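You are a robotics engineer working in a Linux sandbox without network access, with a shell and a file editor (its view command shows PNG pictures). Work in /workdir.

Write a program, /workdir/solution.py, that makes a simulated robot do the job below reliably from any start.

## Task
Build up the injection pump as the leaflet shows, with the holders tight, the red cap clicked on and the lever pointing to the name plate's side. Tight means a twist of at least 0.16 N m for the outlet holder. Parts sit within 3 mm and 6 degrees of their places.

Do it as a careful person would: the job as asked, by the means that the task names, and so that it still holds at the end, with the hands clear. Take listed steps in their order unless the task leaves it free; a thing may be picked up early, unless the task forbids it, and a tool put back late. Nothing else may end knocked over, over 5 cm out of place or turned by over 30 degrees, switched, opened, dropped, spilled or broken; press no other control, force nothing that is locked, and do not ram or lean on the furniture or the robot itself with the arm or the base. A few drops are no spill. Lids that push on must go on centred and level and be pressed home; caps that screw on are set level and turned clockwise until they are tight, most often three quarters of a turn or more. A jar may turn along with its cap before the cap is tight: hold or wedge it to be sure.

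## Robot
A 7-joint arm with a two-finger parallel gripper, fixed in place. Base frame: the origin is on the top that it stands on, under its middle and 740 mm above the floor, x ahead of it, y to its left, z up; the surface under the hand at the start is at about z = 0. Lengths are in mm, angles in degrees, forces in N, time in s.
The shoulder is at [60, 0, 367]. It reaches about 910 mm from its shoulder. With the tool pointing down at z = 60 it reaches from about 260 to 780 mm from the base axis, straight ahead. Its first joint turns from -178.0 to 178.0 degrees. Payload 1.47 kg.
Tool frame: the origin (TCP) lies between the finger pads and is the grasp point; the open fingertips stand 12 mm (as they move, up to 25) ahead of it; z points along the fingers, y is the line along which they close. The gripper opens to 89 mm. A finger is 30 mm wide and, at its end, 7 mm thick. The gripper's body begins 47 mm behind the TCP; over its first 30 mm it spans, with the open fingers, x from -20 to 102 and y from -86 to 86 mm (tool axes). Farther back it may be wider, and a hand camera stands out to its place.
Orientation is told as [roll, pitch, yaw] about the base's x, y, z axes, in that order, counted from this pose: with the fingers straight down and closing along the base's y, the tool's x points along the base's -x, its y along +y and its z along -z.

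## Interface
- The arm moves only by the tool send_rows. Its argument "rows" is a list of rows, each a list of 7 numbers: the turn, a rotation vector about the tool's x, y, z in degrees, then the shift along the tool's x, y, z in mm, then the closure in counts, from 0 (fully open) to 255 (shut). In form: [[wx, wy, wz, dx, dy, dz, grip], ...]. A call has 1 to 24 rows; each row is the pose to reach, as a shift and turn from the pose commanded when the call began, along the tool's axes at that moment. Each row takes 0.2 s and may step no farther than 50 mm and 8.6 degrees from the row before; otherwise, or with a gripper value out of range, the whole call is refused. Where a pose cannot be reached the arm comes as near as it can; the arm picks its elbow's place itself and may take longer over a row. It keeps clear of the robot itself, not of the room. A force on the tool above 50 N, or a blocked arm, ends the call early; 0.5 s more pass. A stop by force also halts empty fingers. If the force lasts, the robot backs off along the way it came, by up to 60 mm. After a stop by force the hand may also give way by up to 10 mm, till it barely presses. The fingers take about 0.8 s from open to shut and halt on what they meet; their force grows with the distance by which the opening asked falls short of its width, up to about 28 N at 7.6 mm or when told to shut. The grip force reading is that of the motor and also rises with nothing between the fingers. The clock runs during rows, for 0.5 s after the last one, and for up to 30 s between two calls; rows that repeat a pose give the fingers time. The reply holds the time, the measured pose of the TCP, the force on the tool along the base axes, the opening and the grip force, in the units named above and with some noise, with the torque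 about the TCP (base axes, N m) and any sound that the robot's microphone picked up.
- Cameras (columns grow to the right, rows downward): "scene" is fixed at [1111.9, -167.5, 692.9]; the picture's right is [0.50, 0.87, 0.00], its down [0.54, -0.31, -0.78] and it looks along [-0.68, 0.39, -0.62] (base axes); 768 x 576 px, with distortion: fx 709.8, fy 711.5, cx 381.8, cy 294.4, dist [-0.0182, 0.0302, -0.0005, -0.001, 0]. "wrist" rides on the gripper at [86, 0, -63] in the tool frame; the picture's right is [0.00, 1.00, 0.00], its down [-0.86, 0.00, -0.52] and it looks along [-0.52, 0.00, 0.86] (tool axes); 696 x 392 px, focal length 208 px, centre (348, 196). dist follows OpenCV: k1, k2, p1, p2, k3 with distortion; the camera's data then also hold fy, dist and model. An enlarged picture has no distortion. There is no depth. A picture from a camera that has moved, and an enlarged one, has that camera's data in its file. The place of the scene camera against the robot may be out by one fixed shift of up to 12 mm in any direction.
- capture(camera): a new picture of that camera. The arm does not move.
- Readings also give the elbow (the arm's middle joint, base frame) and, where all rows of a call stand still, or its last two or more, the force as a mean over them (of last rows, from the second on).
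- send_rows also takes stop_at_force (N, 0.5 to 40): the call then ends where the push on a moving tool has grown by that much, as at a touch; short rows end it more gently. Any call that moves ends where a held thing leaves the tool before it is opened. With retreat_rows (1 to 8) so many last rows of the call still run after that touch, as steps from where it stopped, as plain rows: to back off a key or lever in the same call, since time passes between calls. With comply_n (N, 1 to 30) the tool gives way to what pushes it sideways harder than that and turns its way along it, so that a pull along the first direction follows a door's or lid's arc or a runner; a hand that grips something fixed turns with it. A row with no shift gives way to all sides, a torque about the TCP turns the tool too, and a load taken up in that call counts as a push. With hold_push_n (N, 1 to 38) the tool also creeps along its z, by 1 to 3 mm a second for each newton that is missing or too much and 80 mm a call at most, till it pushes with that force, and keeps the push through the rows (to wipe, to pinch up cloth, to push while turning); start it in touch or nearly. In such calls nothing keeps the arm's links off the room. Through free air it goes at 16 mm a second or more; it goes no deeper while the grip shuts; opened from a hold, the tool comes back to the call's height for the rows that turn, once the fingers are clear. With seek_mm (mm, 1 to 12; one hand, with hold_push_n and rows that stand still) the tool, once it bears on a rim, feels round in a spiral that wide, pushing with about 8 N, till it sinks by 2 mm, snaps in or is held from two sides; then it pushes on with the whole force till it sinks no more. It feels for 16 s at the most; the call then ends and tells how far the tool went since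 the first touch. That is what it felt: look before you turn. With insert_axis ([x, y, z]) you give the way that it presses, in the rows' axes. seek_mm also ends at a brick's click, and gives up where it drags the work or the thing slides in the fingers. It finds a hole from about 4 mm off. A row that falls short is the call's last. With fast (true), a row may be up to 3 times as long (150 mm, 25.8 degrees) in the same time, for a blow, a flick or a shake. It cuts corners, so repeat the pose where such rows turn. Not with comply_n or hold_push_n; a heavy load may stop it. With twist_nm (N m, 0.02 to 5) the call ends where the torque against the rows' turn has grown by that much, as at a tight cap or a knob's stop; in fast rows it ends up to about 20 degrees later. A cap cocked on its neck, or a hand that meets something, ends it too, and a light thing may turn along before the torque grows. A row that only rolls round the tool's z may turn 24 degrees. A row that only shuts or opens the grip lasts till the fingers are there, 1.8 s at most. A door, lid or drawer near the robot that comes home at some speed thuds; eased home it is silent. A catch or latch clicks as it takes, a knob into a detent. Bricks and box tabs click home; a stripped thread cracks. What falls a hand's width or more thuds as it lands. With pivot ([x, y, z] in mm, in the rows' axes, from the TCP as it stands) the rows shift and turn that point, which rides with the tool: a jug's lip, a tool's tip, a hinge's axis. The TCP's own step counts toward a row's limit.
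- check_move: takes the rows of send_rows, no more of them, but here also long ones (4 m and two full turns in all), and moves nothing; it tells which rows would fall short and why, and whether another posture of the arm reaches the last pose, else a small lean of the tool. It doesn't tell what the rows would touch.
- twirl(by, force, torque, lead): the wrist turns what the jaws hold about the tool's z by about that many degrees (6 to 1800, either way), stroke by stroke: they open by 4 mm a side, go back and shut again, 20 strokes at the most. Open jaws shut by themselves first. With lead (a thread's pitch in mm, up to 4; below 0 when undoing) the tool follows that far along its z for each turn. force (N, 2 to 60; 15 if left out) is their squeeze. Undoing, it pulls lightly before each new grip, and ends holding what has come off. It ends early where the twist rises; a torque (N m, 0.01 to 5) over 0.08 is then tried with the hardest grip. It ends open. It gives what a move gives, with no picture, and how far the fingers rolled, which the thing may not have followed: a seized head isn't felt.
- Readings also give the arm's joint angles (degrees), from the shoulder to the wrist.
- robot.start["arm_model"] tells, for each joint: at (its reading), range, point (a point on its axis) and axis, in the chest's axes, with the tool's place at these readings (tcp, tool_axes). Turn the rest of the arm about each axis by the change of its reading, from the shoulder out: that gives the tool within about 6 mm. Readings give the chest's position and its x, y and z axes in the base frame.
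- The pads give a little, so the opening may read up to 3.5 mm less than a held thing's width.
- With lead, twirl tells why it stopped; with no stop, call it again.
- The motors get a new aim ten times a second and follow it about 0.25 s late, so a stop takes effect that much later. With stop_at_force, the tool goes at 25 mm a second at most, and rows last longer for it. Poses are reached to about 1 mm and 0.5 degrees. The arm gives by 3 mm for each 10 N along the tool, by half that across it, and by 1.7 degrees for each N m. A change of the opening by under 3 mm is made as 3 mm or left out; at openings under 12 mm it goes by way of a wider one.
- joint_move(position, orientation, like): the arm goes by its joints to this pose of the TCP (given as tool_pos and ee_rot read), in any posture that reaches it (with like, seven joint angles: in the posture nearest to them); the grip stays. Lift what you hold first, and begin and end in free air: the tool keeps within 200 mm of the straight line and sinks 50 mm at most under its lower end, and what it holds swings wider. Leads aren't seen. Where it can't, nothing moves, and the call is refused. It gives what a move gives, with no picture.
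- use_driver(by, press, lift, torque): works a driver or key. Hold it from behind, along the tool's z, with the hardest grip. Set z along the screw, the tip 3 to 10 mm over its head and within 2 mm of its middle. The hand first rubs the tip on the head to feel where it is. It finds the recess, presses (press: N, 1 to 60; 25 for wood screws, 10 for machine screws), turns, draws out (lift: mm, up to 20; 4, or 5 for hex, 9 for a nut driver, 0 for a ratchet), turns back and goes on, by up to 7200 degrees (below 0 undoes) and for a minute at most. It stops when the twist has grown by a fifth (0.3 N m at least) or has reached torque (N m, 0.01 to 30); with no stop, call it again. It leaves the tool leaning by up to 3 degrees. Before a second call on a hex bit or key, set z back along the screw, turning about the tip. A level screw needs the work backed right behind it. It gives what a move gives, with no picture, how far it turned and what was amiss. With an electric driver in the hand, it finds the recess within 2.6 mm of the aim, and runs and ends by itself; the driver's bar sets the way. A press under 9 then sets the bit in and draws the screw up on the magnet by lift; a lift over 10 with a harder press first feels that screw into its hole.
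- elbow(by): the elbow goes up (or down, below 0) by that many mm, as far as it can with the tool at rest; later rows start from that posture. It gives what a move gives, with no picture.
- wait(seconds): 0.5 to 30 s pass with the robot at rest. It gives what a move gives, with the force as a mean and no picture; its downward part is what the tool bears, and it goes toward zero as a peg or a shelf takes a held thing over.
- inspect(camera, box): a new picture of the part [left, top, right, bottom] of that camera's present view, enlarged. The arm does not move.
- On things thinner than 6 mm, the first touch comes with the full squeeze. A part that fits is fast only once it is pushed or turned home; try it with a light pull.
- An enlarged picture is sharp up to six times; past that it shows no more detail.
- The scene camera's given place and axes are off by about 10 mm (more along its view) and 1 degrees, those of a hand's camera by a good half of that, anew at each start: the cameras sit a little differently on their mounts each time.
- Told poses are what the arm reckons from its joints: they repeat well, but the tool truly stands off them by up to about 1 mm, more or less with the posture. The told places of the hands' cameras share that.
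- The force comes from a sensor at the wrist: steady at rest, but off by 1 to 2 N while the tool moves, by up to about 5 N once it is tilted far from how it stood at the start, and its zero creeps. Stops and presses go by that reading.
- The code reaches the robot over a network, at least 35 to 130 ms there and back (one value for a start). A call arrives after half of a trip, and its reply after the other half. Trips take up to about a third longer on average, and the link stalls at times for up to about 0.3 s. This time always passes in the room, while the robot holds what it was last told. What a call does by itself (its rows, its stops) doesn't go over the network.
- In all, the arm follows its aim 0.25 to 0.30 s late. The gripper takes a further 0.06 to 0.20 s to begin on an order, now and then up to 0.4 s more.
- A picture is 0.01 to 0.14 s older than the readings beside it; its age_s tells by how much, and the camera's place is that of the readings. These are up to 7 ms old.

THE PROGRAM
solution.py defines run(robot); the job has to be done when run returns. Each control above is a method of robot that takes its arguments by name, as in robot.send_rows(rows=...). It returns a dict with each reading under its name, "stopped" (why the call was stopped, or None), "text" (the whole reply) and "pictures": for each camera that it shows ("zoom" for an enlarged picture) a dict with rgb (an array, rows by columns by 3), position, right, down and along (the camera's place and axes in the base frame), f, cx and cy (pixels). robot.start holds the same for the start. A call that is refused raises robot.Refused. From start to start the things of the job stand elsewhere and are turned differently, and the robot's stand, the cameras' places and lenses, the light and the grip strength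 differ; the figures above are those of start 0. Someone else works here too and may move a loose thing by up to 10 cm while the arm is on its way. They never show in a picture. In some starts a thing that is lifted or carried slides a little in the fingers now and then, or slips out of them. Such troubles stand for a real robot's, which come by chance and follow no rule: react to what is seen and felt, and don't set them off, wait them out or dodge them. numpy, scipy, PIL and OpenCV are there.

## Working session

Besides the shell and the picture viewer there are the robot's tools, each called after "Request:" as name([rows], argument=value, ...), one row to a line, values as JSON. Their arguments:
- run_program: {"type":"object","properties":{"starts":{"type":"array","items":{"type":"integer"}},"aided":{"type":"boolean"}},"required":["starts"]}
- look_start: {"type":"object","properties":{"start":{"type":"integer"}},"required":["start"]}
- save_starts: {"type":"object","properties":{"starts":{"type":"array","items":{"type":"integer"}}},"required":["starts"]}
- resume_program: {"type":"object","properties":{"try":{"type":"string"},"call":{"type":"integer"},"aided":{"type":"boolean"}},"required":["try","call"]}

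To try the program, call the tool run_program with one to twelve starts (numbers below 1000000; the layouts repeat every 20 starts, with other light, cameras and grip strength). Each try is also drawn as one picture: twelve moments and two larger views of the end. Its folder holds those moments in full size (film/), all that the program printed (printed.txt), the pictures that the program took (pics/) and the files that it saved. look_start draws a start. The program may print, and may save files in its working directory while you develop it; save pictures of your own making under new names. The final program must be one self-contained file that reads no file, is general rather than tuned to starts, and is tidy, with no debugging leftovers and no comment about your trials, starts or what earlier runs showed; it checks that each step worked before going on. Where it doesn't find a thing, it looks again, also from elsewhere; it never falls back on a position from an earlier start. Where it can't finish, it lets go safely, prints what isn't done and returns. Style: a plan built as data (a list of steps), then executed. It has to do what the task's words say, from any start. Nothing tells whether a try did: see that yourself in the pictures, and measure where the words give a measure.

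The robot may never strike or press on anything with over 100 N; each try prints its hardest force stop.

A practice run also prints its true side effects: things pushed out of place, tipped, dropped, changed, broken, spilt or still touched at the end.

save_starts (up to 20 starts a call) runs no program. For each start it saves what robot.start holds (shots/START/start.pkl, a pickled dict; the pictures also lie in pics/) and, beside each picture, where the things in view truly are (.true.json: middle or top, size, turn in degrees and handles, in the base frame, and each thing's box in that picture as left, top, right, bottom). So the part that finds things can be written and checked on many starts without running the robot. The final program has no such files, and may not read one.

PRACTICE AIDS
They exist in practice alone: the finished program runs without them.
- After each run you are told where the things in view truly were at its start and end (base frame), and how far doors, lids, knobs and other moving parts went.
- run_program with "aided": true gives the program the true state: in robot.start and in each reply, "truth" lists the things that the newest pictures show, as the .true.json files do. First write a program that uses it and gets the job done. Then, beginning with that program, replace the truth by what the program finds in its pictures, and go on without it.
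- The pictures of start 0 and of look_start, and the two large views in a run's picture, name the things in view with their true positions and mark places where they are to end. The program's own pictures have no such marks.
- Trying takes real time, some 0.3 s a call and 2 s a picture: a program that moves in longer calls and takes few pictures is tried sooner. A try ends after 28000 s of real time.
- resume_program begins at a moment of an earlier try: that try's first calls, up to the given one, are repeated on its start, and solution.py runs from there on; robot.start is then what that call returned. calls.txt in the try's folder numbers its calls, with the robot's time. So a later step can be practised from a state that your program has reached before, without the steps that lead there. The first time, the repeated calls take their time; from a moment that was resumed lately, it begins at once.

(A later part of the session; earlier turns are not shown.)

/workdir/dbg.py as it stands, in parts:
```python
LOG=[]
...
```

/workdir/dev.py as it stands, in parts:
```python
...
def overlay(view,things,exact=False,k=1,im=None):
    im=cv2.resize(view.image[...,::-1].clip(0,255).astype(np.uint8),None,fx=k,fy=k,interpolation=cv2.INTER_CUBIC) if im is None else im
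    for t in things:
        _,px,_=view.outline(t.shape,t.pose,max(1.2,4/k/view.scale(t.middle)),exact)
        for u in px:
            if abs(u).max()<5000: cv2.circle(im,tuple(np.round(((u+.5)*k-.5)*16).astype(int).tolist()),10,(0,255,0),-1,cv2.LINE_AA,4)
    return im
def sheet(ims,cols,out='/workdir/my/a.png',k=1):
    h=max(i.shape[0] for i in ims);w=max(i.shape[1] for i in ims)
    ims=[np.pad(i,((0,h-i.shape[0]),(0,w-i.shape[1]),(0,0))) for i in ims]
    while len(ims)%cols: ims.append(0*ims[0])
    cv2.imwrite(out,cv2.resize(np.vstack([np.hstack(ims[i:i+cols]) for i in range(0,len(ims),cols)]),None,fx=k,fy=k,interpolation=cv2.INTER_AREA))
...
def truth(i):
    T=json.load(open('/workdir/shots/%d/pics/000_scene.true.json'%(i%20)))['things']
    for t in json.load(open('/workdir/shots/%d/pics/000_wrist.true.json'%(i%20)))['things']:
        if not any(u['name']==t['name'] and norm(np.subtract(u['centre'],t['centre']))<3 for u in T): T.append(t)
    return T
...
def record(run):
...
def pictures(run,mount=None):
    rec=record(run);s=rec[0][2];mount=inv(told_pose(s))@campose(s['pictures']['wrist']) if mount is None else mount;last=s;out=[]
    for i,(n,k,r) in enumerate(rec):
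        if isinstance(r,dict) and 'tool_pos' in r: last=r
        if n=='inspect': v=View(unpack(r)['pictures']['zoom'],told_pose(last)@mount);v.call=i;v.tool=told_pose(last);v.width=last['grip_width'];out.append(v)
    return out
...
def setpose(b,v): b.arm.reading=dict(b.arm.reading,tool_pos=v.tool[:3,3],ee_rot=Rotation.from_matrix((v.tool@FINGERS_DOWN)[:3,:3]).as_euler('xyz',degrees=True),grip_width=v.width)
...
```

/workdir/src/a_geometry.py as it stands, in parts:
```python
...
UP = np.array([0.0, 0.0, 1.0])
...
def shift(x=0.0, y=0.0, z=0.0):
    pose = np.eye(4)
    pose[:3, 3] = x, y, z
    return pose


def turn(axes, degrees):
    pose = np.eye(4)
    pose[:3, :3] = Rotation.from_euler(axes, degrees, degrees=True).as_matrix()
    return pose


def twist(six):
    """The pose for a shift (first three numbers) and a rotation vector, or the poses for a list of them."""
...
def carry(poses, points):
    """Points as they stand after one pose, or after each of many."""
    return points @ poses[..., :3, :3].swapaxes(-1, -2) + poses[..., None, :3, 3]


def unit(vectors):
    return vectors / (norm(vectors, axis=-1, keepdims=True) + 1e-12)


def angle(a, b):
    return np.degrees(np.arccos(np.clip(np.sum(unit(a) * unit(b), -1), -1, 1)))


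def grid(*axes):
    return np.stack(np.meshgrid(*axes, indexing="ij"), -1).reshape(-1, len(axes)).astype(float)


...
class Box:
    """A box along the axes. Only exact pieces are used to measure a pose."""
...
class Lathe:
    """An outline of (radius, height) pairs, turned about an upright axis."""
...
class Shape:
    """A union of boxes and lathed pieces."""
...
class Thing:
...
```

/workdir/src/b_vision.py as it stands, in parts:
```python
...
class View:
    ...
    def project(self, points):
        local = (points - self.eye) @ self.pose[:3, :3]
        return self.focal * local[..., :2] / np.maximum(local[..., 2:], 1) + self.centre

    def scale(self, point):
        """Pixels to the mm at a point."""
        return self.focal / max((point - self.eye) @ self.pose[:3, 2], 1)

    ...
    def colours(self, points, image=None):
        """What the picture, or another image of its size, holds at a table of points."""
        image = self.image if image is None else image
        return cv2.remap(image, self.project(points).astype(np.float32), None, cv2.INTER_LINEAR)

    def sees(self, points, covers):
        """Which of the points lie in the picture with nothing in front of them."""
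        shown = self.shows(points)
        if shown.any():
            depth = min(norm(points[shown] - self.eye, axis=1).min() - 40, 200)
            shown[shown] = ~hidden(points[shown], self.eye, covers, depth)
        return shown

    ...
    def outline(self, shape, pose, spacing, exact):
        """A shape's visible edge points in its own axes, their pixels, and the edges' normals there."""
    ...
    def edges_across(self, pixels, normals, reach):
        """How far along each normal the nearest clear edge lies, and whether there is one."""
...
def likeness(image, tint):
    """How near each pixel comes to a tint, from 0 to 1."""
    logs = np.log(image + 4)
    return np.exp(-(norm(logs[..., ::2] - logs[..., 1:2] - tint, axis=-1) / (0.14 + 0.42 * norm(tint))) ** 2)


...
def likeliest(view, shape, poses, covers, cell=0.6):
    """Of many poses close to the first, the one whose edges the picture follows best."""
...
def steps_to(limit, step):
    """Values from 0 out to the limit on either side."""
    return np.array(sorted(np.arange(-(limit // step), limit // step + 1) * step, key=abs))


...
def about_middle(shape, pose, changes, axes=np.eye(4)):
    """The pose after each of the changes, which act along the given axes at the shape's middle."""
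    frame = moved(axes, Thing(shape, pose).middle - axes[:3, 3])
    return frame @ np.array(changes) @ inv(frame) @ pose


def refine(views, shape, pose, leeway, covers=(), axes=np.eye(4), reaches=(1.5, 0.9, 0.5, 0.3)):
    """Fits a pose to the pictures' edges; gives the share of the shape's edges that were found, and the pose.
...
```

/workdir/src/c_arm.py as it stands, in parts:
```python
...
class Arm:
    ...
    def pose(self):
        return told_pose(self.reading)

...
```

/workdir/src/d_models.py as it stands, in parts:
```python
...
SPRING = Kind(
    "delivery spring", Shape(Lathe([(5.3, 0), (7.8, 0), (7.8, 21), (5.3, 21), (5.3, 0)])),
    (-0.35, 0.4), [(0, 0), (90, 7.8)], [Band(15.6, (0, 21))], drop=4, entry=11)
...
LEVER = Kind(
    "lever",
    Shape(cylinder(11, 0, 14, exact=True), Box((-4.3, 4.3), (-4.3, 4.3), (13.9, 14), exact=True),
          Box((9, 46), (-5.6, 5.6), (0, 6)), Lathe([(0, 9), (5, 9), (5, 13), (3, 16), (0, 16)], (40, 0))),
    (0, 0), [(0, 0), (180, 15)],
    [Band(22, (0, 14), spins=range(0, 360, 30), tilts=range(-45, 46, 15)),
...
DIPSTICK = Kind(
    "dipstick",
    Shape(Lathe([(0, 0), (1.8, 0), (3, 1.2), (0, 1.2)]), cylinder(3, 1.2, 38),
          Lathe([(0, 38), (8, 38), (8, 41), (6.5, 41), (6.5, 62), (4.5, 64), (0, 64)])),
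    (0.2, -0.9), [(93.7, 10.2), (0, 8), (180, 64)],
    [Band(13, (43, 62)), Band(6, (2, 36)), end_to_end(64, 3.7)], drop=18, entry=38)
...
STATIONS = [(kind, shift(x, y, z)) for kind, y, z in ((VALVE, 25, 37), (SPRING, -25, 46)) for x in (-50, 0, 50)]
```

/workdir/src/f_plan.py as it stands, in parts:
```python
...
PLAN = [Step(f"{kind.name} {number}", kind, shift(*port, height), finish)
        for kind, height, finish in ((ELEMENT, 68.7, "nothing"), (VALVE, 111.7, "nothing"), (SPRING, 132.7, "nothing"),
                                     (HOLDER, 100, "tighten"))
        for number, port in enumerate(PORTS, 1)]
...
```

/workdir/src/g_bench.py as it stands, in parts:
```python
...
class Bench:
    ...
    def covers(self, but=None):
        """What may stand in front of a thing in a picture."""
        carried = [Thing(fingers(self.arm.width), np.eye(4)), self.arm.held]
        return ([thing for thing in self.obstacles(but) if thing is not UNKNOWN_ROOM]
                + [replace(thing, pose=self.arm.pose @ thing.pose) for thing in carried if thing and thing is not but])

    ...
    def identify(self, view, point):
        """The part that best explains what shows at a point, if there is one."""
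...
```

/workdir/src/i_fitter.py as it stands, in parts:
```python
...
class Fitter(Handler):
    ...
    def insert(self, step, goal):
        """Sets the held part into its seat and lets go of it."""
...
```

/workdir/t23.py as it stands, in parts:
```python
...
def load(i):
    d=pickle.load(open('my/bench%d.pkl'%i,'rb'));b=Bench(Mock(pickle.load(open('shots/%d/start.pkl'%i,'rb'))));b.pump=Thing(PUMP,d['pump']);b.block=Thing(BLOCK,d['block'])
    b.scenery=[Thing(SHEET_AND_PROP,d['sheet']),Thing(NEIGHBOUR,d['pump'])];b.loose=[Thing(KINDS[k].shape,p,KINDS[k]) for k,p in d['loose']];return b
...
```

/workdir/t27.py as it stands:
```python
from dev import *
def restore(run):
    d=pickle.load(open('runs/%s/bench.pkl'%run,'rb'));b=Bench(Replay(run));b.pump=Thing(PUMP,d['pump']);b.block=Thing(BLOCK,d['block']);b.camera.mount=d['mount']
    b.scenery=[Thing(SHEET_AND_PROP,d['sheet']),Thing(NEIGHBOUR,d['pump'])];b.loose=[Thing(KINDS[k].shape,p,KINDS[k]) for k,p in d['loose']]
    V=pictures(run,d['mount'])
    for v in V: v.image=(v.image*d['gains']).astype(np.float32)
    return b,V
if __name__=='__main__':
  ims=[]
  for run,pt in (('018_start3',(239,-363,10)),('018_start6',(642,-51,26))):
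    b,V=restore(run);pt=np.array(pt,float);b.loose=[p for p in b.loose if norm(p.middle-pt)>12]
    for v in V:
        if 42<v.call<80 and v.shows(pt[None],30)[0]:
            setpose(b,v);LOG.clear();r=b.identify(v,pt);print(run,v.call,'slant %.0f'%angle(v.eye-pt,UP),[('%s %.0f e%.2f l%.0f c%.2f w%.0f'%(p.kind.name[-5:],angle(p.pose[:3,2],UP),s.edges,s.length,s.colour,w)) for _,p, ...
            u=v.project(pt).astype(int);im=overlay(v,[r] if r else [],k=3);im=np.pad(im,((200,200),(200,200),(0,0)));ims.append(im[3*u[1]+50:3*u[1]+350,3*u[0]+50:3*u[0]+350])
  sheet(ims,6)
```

```bash
cd /workdir; cat > t29.py <<'EOF'
from t27 import *
def views_at(run,calls):
    d=pickle.load(open('runs/%s/bench.pkl'%run,'rb'));V=pictures(run,d['mount']);return [[v for v in V if v.call==c][0] for c in calls]
def calls(run,name,what):
    out=[];on=False
    for l in open('runs/%s/log.txt'%run):
        w=l.split()
        if w[1]=='take': on=name in l
        if on and w[1]==what: out.append(int(w[0]))
    return out
if __name__=='__main__':
  ims=[]
  for run,name,what in (('020_start9','lever','measure'),('020_start9','lever','load'),('020_start17','lever','load'),('020_start9','lever','seated'),('020_start16','spring','load'),('020_start11','spring','load')):
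    v,=views_at(run,calls(run,name,what)[:1]);ims.append((255*(v.image[...,::-1].clip(0,255)/255)**.6).astype(np.uint8))
  sheet(ims,3,k=.9)
EOF
python t29.py; sed -n '/== delivery spring 2/,/== delivery spring 3/p' runs/020_start16/log.txt | cut -c1-120 | head -12;  sed -n '/== delivery spring 1/,/TROUBLE/p' runs/020_start11/log.txt | cut -c1-120 | head -12
```

```text
 264 == delivery spring 2 t=380
 264 take delivery spring [590. 274.  57.] direct cost 2.9 tilt 0/0 w16
 268 measure 0.85 [-0.61  0.34 -0.32 -0.01  0.54  2.  ]
 275 grip 15.6 16.1 [ 0.08 -0.28  0.75  0.4  -0.13  0.01]
 276 bring 1.1 tilt 0 [ 54.  -1.   1. 142.  -1.  39.  40.]
 279 load [0.72] [-2.7  -0.26 -0.38 -0.95  6.72  0.01]
 280 pump 0.56 [ 0.2  -0.03  0.51  0.01 -0.    0.01]
 285 lower stopped in row 7: the force on [1.56 0.43 8.7 ] [-0.1, 0.1, 0.3]
 286 bring 1.0 tilt 7 [ 46.  -5.  10. 147.  -6.  32.  46.]
 289 load [0.84] [-0.78 -0.06  0.8  -0.37  5.15  0.06]
 290 pump 0.52 [ 0.33 -0.11  0.65  0.   -0.   -0.07]
 292 lower stopped in row 7: the force on [0.98 0.97 8.62] [0.4, -0.1, 0.2]
 407 == delivery spring 1 t=556
 407 take delivery spring [525. 284.  57.] direct cost 2.9 tilt 0/0 w16
 411 measure 0.90 [-0.49  0.43 -0.39 -0.03 -0.03  0.  ]
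 414 grip 15.6 15.9 [-0.   -0.09 -0.31 -0.01 -0.01  0.11]
 415 bring 1.2 tilt 0 [ 62.  -6.   0. 148.  -0.  38.  47.]
 419 load [0.56 0.61] [-0.24 -0.02  2.78  3.6  15.89  0.09]
 419 bring 1.7 tilt 16 [ 66. -12.  -0. 158. -29.  26.  75.]
 422 load [0.51 0.58] [ -1.02  -0.2   -3.33  -3.47 -11.74  -0.17]
 422 bring 1.1 tilt 4 [ 63.  -8.   0. 151.  -6.  35.  67.]
 425 load [0.65 0.65] [-1.24 -0.48 -0.89 -1.18  0.19 -0.  ]
 426 pump 0.52 [-0.47  0.37  0.37 -0.    0.    0.01]
 431 lower stopped in row 6: the force on [0.   0.6  9.62] [-0.4, -0.6, 0.6]
```

View /workdir/my/a.png

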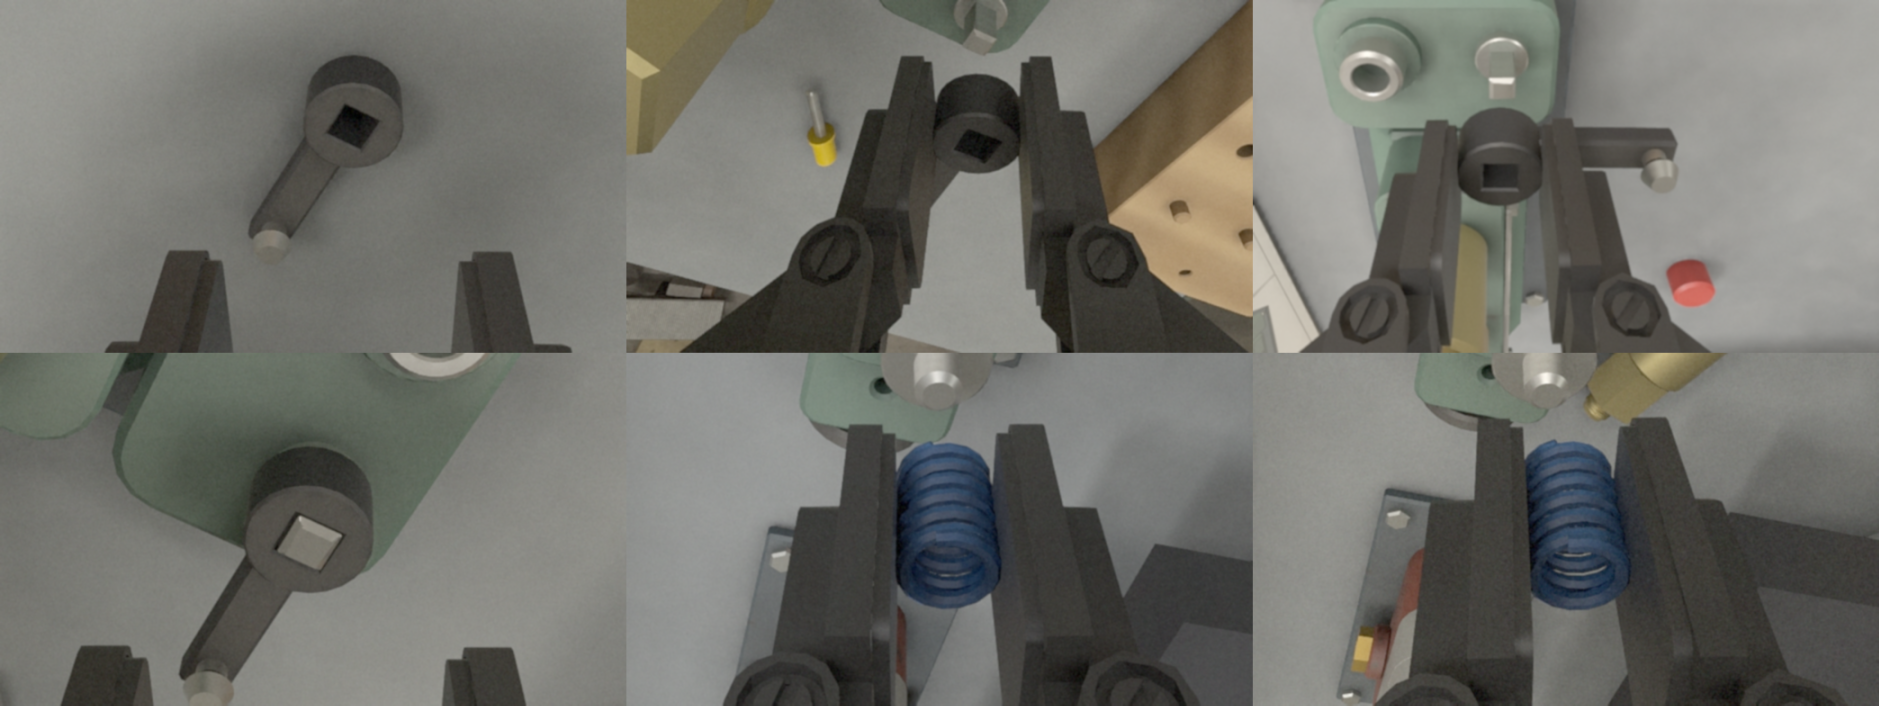

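```bash
cd /workdir; grep "load\|TROUBLE\|take" runs/020_start11/log.txt | cut -c1-92 | sed 's/  */ /g' | awk '/load/{printf "%s",substr($0,index($0,"load")+4); next}{printf "\n%s",substr($0,1,48)}'; echo; cat > /tmp/h.py <<'EOF'
import sys;sys.path.insert(0,'/workdir')
from dev import *
for run in ('020_start11','020_start14'):
    R=record(run)
    for i,(n,k,r) in enumerate(R):
        if isinstance(r,dict) and r.get('stopped') and 'changed by' not in r['stopped'] and 'twist' not in r['stopped'] or isinstance(r,dict) and 'heard' in r.get('text',''): print(run,i,n,r['stopped'],r['text'].split('heard')[1:],r['tool_pos'],r['grip_width'])
        if i and isinstance(r,dict) and 'grip_width' in r:
            if r['grip_width']<3<w and n!='twirl': print(run,i,n,len(k.get('rows',[])),'width',w,'->',r['grip_width'],r['tool_pos'])
        if isinstance(r,dict) and 'grip_width' in r: w=r['grip_width']
EOF
python /tmp/h.py
```

```text
 105 take pumping element [387. 220. 26.] direct [0.75] [-0.15 0.16 -0.17 0.23 -0.42 -0. ]
 127 take pumping element [206. 164. 26.] direct
 141 TROUBLE the part is not in the hand
 172 take pumping element [207. 164. 26.] direct [0.77] [-0.8 -0.07 -0.01 0.3 -0.03 0. ]
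 191 take pumping element [696. 320. 26.] direct [0.75] [-0.61 0.41 -0.22 1.18 0.18 -0. ] [0.76] [-0.16 -0.05 -0.09 -0.01 0.1 -0. ] [0.77] [-0.01 0.06 0.03 0.08 0.11 -0. ] [0.78] [-0.05 0.05 -0.02 0.08 0.06 -0. ]
 237 TROUBLE the pumping element does not go in [0.83] [ 0.08 0.09 0.05 0.07 -0.03 0. ]
 275 take pumping element [433. -15. 26.] direct [0.75] [-0.39 0.74 -0.29 0.53 -0.41 -0. ] [0.74] [-0.02 -0.01 -0.04 -0.03 -0.02 0. ] [0.75] [-0.05 0. 0.03 0. 0.08 -0. ] [0.8] [-0.1 0.03 -0.04 0.04 0.11 -0. ]
 323 take delivery valve [519. 334. 53.] direct  [0.79] [-0.47 -0.44 0.01 -0.14 0.13 -0. ]
 348 take delivery valve [569. 339. 53.] direct  [0.8] [-0.49 -0.38 -0.47 -0.12 0.12 0. ]
 373 take delivery valve [619. 345. 53.] direct  [0.84] [-0.42 0.55 -0.14 0.3 -0.04 -0. ] [0.83] [-0.06 -0.01 -0.02 -0.05 0.13 0. ]
 407 take delivery spring [525. 284. 57.] direct [0.56 0.61] [-0.24 -0.02 2.78 3.6 15.89 0.09] [0.51 0.58] [ -1.02 -0.2 -3.33 -3.47 -11.74 -0.17] [0.65 0.65] [-1.24 -0.48 -0.89 -1.18 0.19 -0. ] [0.69 0.69] [-0.39 0.06 -0.54 0.47 -1.4 -0.03] [0.7 0.7] [-0.58 0.15 -0.66 0.66 -0.64 -0.01] [0.64 0.69] [-3.28 0.72 -4.26 2.47 10.05 0.11]
 461 TROUBLE the delivery spring is not in its s
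 494 take delivery spring [245. 406. 8.] direct  [0.72] [ 0.12 0.06 -1.1 -0.77 -1.12 -0. ]
 521 take delivery spring [574. 290. 57.] direct
 534 TROUBLE the part is not in the hand
 630 take delivery spring [525. 284. 57.] direct
 637 take delivery spring [575. 290. 57.] direct [0.63 0.63] [-1.76 -0.21 -0.29 -0.08 2. 0.01]
 662 take delivery spring [624. 295. 57.] direct [0.68 0.49] [-1.18 -0.49 0.3 -0.28 1.98 -0. ]
 685 take outlet holder [411. 97. 16.] direct co
 696 TROUBLE the part cannot be put in place as  [0.76] [-0.43 -0.5 0.17 -0.42 0.26 0. ]
 737 take outlet holder [414. 166. 16.] direct c [0.72] [ 3.77 -2.73 1.23 -2.1 -3.31 -0.06]
 754 TROUBLE the part cannot be put in place as  [0.62 0.62] [ 0.46 0.2 0.11 0.23 -0.26 -0.01]
 795 take outlet holder [353. -15. 16.] direct c
 803 TROUBLE the part is not in the hand
020_start11 141 send_rows stopped in row 5: the held thing left the tool; the commanded pose is now the measured one [] [210.5, 166.9, 100.2] 0.0
020_start11 141 send_rows 10 width 22.7 -> 0.0 [210.5, 166.9, 100.2]
020_start11 457 send_rows None [': thud'] [233.2, 326.5, 172.9] 26.7
020_start11 534 send_rows stopped in row 6: the held thing left the tool; the commanded pose is now the measured one [] [574.2, 289.9, 124.2] 0.0
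020_start11 534 send_rows 10 width 15.9 -> 0.0 [574.2, 289.9, 124.2]
020_start11 803 send_rows stopped in row 6: the held thing left the tool; the commanded pose is now the measured one [] [350.2, -28.8, 75.7] 0.0
020_start11 803 send_rows 10 width 33.5 -> 0.0 [350.2, -28.8, 75.7]
020_start14 564 send_rows 2 width 32.8 -> 0.0 [585.4, 0.7, 28.7]
020_start14 664 send_rows 2 width 40.0 -> 0.0 [517.4, 345.3, 159.6]
020_start14 676 send_rows None [': snap'] [518.2, 344.4, 114.1] 0.0
```

```bash
cd /workdir; cat > t30.py <<'EOF'
from t29 import *
ims=[]
for run in ('020_start9','020_start17','020_start15','020_start14'):
    b,_=restore(run);p=[p for p in b.loose if p.kind is LEVER][0];v,=views_at(run,calls(run,'lever','measure')[:1]);setpose(b,v);cov=b.covers(p)
    g=likeliest(v,p.shape,about_middle(p.shape,p.pose,twist(grid(steps_to(3,.5),steps_to(3,.5),[0],[0],[0],steps_to(4,1)))),cov);g[2,3]=0
    s,P=refine([v],p.shape,g,(1,1,.001,.001,.001,2),cov);print(s,refine([v],p.shape,P,(3,3,3,1,1,2),cov)[1][:3,3]-P[:3,3])
    v.image=255*(v.image.clip(0,255)/255)**.6*1.4;im=overlay(v,[Thing(p.shape,P)],k=2);u=v.project(Thing(p.shape,P).middle).astype(int)*2
    im=np.pad(im,((400,400),(400,400),(0,0)));ims.append(im[u[1]+130:u[1]+670,u[0]+130:u[0]+670])
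sheet(ims,4,k=.9);print([t for t in truth(9) if 'lever' in t['name']])
EOF
python t30.py
```

```text
0.6694214876033058 [-1.33 -0.1  -1.72]
0.5296610169491526 [-0.11 -0.04 -0.13]
0.7130801687763713 [-0.13 -0.07 -0.22]
0.5423728813559322 [-0.21 -0.32  0.36]
[{'name': 'speed lever', 'centre': [436.0, -334.0, 8.0], 'size': [22.0, 57.0, 16.0], 'yaw': -116.0, 'tilt': 0, 'foot_top_z': [0.0, 16.0], 'box': [312, 496, 359, 531]}]
```

View /workdir/my/a.png

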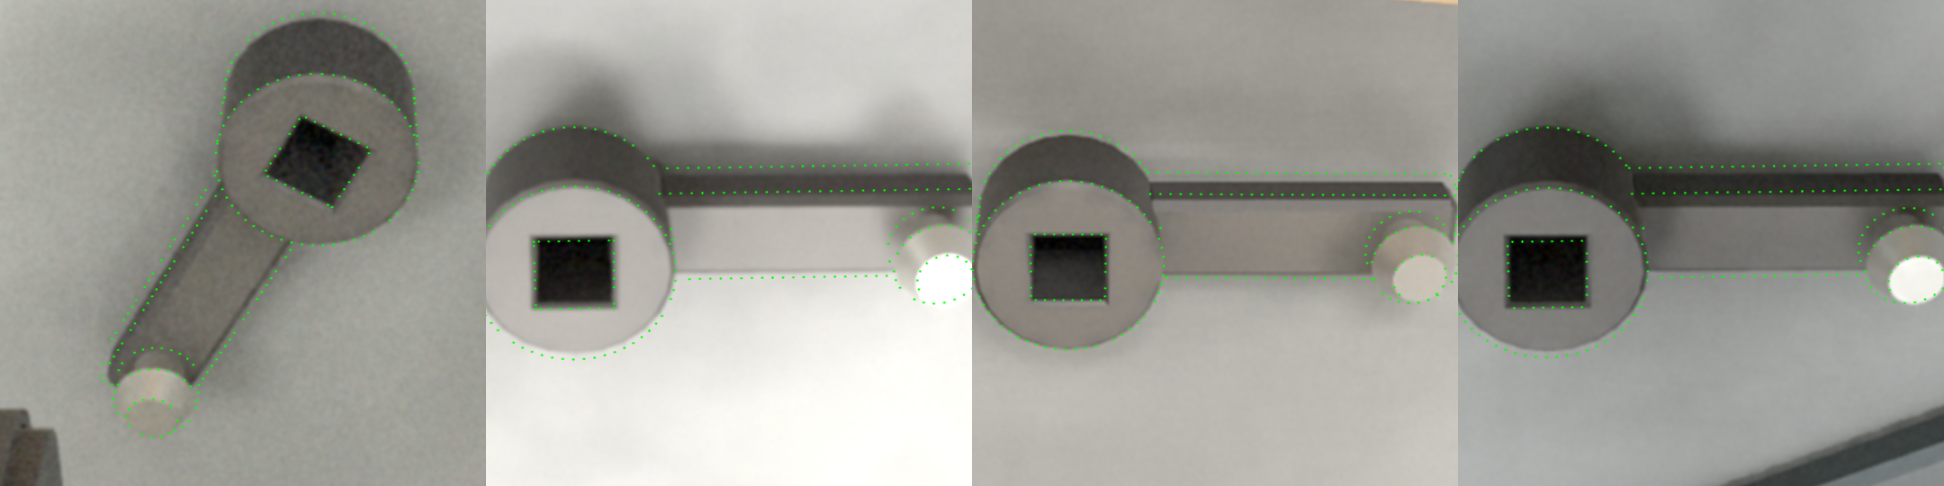

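```bash
cd /workdir; cat > t31.py <<'EOF'
from t29 import *
def model(p):
    h,c,s,w,z0,z1,L,a,rp,rt,xp,R=p
    return Shape(Lathe([(0,0),(R,0),(R,h-c),(R-c,h),(0,h)]),Box((-s,s),(-s,s),(h-.1,h),exact=True),Box((9,L),(-w,w),(z0,z1),exact=True),Lathe([(0,a-.3),(rp,a),(rt,16),(0,16)],(xp,0)))
p=np.array([14,.8,4.5,5,.5,7.5,46,12.3,5,3,40,11.]);names='h c s w z0 z1 L a rp rt xp R'.split();data=[]
for run in ('020_start9','020_start17','020_start15','020_start14'):
    b,_=restore(run);q=[q for q in b.loose if q.kind is LEVER][0];v,=views_at(run,calls(run,'lever','measure')[:1]);setpose(b,v);cov=b.covers(q)[-1:];S=model(p)
    g=likeliest(v,S,about_middle(S,q.pose,twist(grid(steps_to(3,.5),steps_to(3,.5),[0],[0],[0],steps_to(4,1)))),cov);g[2,3]=0;g[:3,:3]=turn('z',np.degrees(np.arctan2(g[1,0],g[0,0])))[:3,:3];data.append([v,g,cov])
    if run!='020_start17':
        v,=views_at(run,calls(run,'lever','seated')[-1:]);setpose(b,v);cov=b.covers()[-1:];g=b.pump.pose@PLAN[12].seat
        g=likeliest(v,S,about_middle(S,g,twist(grid(steps_to(2,.4),steps_to(2,.4),[0],[0],[0],steps_to(4,1)))),cov);data.append([v,g,cov])
def score(p,keep=False):
    S=model(p);t=0
    for d in data:
        v,g,cov=d;_,P=refine([v],S,g,(1,1,.003,.001,.001,2),cov,reaches=(.8,.4) if keep else (.4,))
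        if keep: d[1]=P
        pts,px,n=v.outline(S,P,.7,True);sh=v.sees(carry(P,pts),cov);sc=v.scale(P[:3,3]);o,f=v.edges_across(px[sh],n[sh],.5*sc);t+=np.mean(f*np.exp(-(o/sc/.2)**2))
    return t/len(data)
for it,st in enumerate((.4,.25,.12)):
    score(p,True)
    for i in range(len(p)):
        c=[p+np.eye(len(p))[i]*st*k for k in (0,-1,1,-2,2)];c=[x for x in c if x[4]>=-.01];p=max(c,key=score)
    print(dict(zip(names,p.round(2).tolist())),score(p),flush=True)
EOF
OMP_NUM_THREADS=1 python t31.py > /tmp/a.txt 2>&1 &
for r in 020_start{9,11,12,14,15,16,17}; do awk '/take/{k=$4} /measure/{if(k=="valve"||k=="spring"){s=$0; sub(/.*\[/,"",s); split(s,a," "); printf "%s %.1f,%.1f | ",substr(k,1,1),a[1],a[2]}} END{print ""}' runs/$r/log.txt; done; grep refused runs/020_start10/log.txt | sed -n '1,2p;8,9p;20,21p;36,37p'; grep -h refused runs/020_start1[45]/log.txt | head -4
cat > /tmp/h.py <<'EOF'
import sys;sys.path.insert(0,'/workdir')
from t29 import *
from collections import Counter
print(Counter(r for n,k,r in record('020_start10') if isinstance(r,str)))
for run,pt in (('020_start14',(586,206,8)),('020_start15',(161,-702,8))):
    b,V=restore(run);c=[int(l.split()[0]) for l in open('runs/%s/log.txt'%run) if 'examine dipstick' in l][0];v=[v for v in V if v.call==c][0];setpose(b,v);LOG.clear();pt=np.array(pt,float)
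    near=v.colours((pt+grid(np.arange(-20,21),np.arange(-20,21),[0]))[None]);print((likeness(near,DIPSTICK.tint)>.5).mean(),b.identify(v,pt),[('%s %.0f e%.2f l%.0f c%.2f w%.0f'%(p.kind.name[-5:],angle(p.pose[:3,2],UP),s.edges,s.length,s.colour,w),c) for _,p,s,c,w in LOG if p.kind is DIPSTICK])
EOF
OMP_NUM_THREADS=1 python /tmp/h.py; wait; cat /tmp/a.txt
```

```text
v 0.7,-0.6 | v 0.5,-0.3 | v 0.5,-0.4 | s 1.3,-0.4 | s 1.0,-0.7 | s 0.7,-0.9 | 
v -0.3,0.6 | v -0.3,-0.0 | v -0.5,0.3 | s -0.5,0.4 | s 0.4,-0.3 | s -0.6,-0.2 | s -3.4,-1.8 | s -0.8,0.5 | s -1.0,0.1 | 

v 0.4,1.1 | v 0.2,0.7 | v 0.3,0.7 | s 1.6,0.4 | s 1.5,0.3 | s 1.6,0.5 | 
v 0.6,-0.1 | v 0.4,-0.3 | v 0.4,-0.4 | s 0.8,-0.2 | s 0.7,-0.4 | s 0.3,-0.7 | 
v -0.3,0.4 | v -0.2,0.2 | v -0.1,0.7 | s -0.8,0.7 | s -0.6,0.3 | s -2.1,-2.7 | s 4.1,-1.6 | s 0.2,1.3 | s -2.5,-2.1 | s -3.5,0.8 | s -2.3,-2.1 | s -2.6,-2.5 | s -3.4,-0.2 | s -2.3,-3.2 | 
v 1.1,0.3 | v 0.7,-0.2 | v 0.4,-0.4 | s 1.2,-0.0 | s 1.5,-0.3 | s 0.7,-0.7 | 
  23 refused [ 76. -18.   5. 133.  18.  57. 117.] [116.  -4.   3. 120. -24.  67.  -8.]
  25 refused [ 96. -11.   4. 126.  -3.  62.  55.] [116.  -4.   3. 120. -24.  67.  -8.]
  39 refused [167.  -6. -46. 120. -28.  69.  -5.] [143.  -3. -24. 117. -26.  70. -73.]
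  40 refused [167.  -6. -46. 120. -28.  69.  -5.] [155.  -5. -35. 118. -27.  70. -39.]
  57 refused [149.  -4. -29. 118. -26.  70. -56.] [143.  -3. -24. 117. -26.  70. -73.]
  58 refused [149.  -4. -29. 118. -26.  70. -56.] [146.  -4. -26. 117. -26.  70. -64.]
  81 refused [ 125.   -1.   -7.  115.  -24.   71. -124.] [ 122.   -1.   -4.  115.  -23.   71. -132.]
  83 refused [ 122.   -1.   -4.  115.  -23.   71. -132.] [ 119.   -0.   -1.  115.  -23.   71. -141.]
 438 refused [ 15.  18.   4. 140.  24.  55.  17.] [  16.   23.   -0.  112.   59.   78. -136.]
 748 refused [  96.   41.  -49.  159. -144.   48. -148.] [ 136.   42.  -94.  163. -158.   24. -145.]
 749 refused [  96.   41.  -49.  159. -144.   48. -148.] [ 116.   41.  -72.  161. -151.   36. -147.]
 751 refused [ 106.   41.  -60.  160. -148.   42. -148.] [ 116.   41.  -72.  161. -151.   36. -147.]
Counter({'it found no way there; nothing moved': 37})
0.06900654372397383 Thing(shape=<dev.Shape object at 0x7f2aa6ecb070>, pose=array([[  0.96,   0.29,   0.  , 573.89],
       [  0.29,  -0.96,   0.  , 196.61],
       [  0.  ,  -0.  ,  -1.  ,  14.92],
       [  0.  ,   0.  ,   0.  ,   1.  ]]), kind=Kind(name='lever', shape=<dev.Shape object at 0x7f2aa6ecb070>, tint=(0, 0), rests=[(0, 0), (180, 15)], bands=[Band(width=22, span=(0, 14), frame=array([[1., 0., 0., 0.],
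       [0., 1., 0., 0.],
       [0., 0., 1., 0.],
       [0., 0., 0., 1.]]), spins=range(0, 360, 30), tilts=range(-45, 46, 15)), Band(width=11.5, span=(-14, 14), frame=array([[ 0.,  0.,  1., 28.],
       [ 0.,  1.,  0.,  0.],
       [-1.,  0.,  0.,  3.],
       [ 0.,  0.,  0.,  1.]]), spins=range(0, 360, 180), tilts=range(-180, 180, 15))], drop=6, entry=16, round=False, heavy=False)) [('stick 94 e0.73 l182 c0.23 w31', np.True_)]
0.044021415823914334 None [('stick 94 e0.73 l171 c0.22 w28', np.True_)]
{'h': 13.6, 'c': 0.4, 's': 4.5, 'w': 4.2, 'z0': 1.3, 'z1': 7.1, 'L': 45.2, 'a': 12.7, 'rp': 5.0, 'rt': 3.0, 'xp': 40.0, 'R': 11.0} 0.5420261974925501
{'h': 13.35, 'c': 0.15, 's': 4.5, 'w': 4.2, 'z0': 1.8, 'z1': 7.1, 'L': 45.2, 'a': 12.45, 'rp': 4.75, 'rt': 3.0, 'xp': 40.0, 'R': 11.0} 0.5823625648283678
{'h': 13.23, 'c': 0.03, 's': 4.38, 'w': 4.32, 'z0': 1.8, 'z1': 7.22, 'L': 45.08, 'a': 12.21, 'rp': 4.75, 'rt': 3.0, 'xp': 40.0, 'R': 11.0} 0.6233888651748585
```

```bash
cd /workdir; sed -i 's/^p=np.array(\[14,.8.*\]);names/p=np.array([13,0.1,4.4,4.5,2,7.2,45,12,4.9,3,40,11.]);names/; s/enumerate((.4,.25,.12))/enumerate((.2,.12,.08))/' t31.py; OMP_NUM_THREADS=1 python t31.py > /tmp/a.txt 2>&1 &
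cd /workdir; sed -n '/== delivery spring 2/,$p' runs/020_start16/log.txt | grep -v "pump \|examine\|bring\|lower\|load" | sed -n 4,24p | cut -c1-110; sed -n '/== dipstick/,$p' runs/020_start14/log.txt | grep -v "pump \|examine" | cut -c1-130 | head -14
cat > t32.py <<'EOF'
from t29 import *
data=[]
for run in ('020_start9','020_start17','020_start15','020_start14'):
    b,V=restore(run);res=[]
    for c in calls(run,'valve','measure')[:3]:
        l=[l for l in open('runs/%s/log.txt'%run) if l.split()[:2]==[str(c),'measure']][0];res.append(np.array(l.split('[')[-1].strip(']\n').split(),float)[:3])
    B=b.block.pose@shift(*np.mean(res,0))
    for c in calls(run,'spring','measure')[:3]:
        v=[v for v in V if v.call==c][0];setpose(b,v);P=min([B@p for k,p in STATIONS if k is SPRING],key=lambda P:norm(P[:2,3]-v.tool[:2,3]));data.append((v,P,b.covers()[-1:]))
for R,r,z0,z1 in ((7.8,5.3,0,21),(7.8,5.3,0,22),(7.8,5.3,1,22),(7.7,5.2,1,21.5),(7.7,5.2,0,21.5),(7.7,5.2,2,21.5),(7.6,5.2,1,22),(7.7,5.0,1,22)):
    S=Shape(Lathe([(r,z0),(R,z0),(R,z1),(r,z1),(r,z0)]));E=[]
    for v,P,cov in data:
        g=likeliest(v,S,about_middle(S,P,twist(grid(steps_to(4,.6),steps_to(4,.6),[0],[0],[0],[0]))),cov);s,Q=refine([v],S,g,(1,1,.02,.05,.05,2),cov);d=Q[:3,3]-P[:3,3];h=unit((P[:3,3]-v.eye)*(1,1,0));E.append((d@h,d@np.cross(UP,h),s))
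    print(R,r,z0,z1,np.mean(E,0),np.std(E,0))
EOF
OMP_NUM_THREADS=1 python t32.py; wait; cat /tmp/a.txt
```

```text
 275 grip 15.6 16.1 [ 0.08 -0.28  0.75  0.4  -0.13  0.01]
 305 seated 0.28 [-0.31 -0.03 -1.13  0.84  0.66  0.01]
 305 TROUBLE the delivery spring is not in its seat
 305 == delivery spring 2 t=433
 309 seated 0.29 [ 0.   -0.46  0.43 -1.21 -0.42  0.  ]
 313 seated 0.11 [ 0.17 -0.15  5.6  -0.65  0.35  0.  ]
 315 seated 0.80 [-0.36  0.19  0.1   0.28 -0.01  0.  ]
 319 seated 0.26 [-0.16  0.11 -2.89 -0.53 -0.19 -0.05]
 323 seated 0.08 [ 0.3  -0.07  5.89  0.01 -0.48 -0.  ]
 325 seated 0.82 [ 0.09  0.06 -0.53 -2.42  0.32  0.  ]
 329 seated 0.08 [-0.1  -0.18  0.46 -0.3   0.03  0.  ]
 333 seated 0.12 [0.22 0.38 4.6  0.71 0.15 0.  ]
 335 seated 0.83 [ 0.38  0.01  0.17 -0.05  0.01  0.  ]
 342 block 1.42 0.60
 396 == delivery spring 2 t=534
 396 take delivery spring [540. 274.  57.] direct cost 2.8 tilt 0/0 w16
 400 measure 0.17 [-2.13 -2.71  0.07 -0.01 -0.11 -4.  ]
 403 take delivery spring [590. 274.  57.] direct cost 2.9 tilt 0/0 w16
 407 measure 0.19 [ 4.09 -1.61 -0.09  0.15 -0.06  4.  ]
 410 take delivery spring [640. 274.  57.] direct cost 2.9 tilt 0/0 w16
 414 measure 0.92 [ 0.19  1.32 -0.68 -0.27  0.07  2.01]
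 681 == dipstick t=1258
 681 take dipstick [587. 205.   8.] direct cost 8.2 tilt 4/90 w13
 688 measure 0.86 [-0.61 -1.14 -0.76 -1.17  0.37 -0.08]
 694 grip 13 12.8 [-0.03 -0.06  0.07 -0.08  0.07  0.33]
 695 bring 3.7 tilt 90 [-16.  44.  26. 160. 113.  81. 154.]
 695 bring 8.7 tilt 90 [-16.  44.  26. 160. 113.  81. 154.]
 695 bring 13.7 tilt 90 [-16.  44.  26. 160. 113.  81. 154.]
 695 bring 18.7 tilt 90 [-16.  44.  26. 160. 113.  81. 154.]
 695 TROUBLE the part cannot be put in place as it is held
 695 == dipstick t=1282
 695 bring 1.1 tilt 4 [ 84.  33. -61. 142.  60.  31. 153.]
 698 load [0.53 0.49] [ 0.67  0.07 -2.59 -0.22 -0.02  0.  ]
 703 lower  [-0.26 -0.84  0.43] [-0.2, 0.8, -0.6]
 709 seated 0.91 [ 0.1   0.37 -0.05  0.29 -0.1   0.  ]
7.8 5.3 0 21 [ 0.24 -0.09  0.78] [0.39 0.24 0.02]
7.8 5.3 0 22 [-0.38 -0.08  0.77] [0.37 0.24 0.02]
7.8 5.3 1 22 [-0.36 -0.08  0.72] [0.37 0.24 0.02]
7.7 5.2 1 21.5 [-0.18 -0.1   0.89] [0.37 0.24 0.01]
7.7 5.2 0 21.5 [-0.25 -0.1   0.8 ] [0.37 0.24 0.01]
7.7 5.2 2 21.5 [-0.3  -0.1   0.82] [0.36 0.24 0.02]
7.6 5.2 1 22 [-0.52 -0.13  0.76] [0.36 0.24 0.03]
7.7 5.0 1 22 [-0.56 -0.09  0.73] [0.37 0.24 0.04]
{'h': 13.2, 'c': 0.1, 's': 4.4, 'w': 4.3, 'z0': 1.6, 'z1': 7.2, 'L': 45.0, 'a': 12.4, 'rp': 4.7, 'rt': 3.0, 'xp': 40.0, 'R': 11.0} 0.5735329336769875
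{'h': 13.08, 'c': -0.02, 's': 4.4, 'w': 4.3, 'z0': 1.6, 'z1': 7.2, 'L': 45.0, 'a': 12.16, 'rp': 4.7, 'rt': 3.12, 'xp': 40.12, 'R': 11.0} 0.592848778156102
{'h': 13.08, 'c': -0.02, 's': 4.4, 'w': 4.3, 'z0': 1.6, 'z1': 7.2, 'L': 45.0, 'a': 12.16, 'rp': 4.7, 'rt': 3.04, 'xp': 40.12, 'R': 11.0} 0.5932597991239197
```

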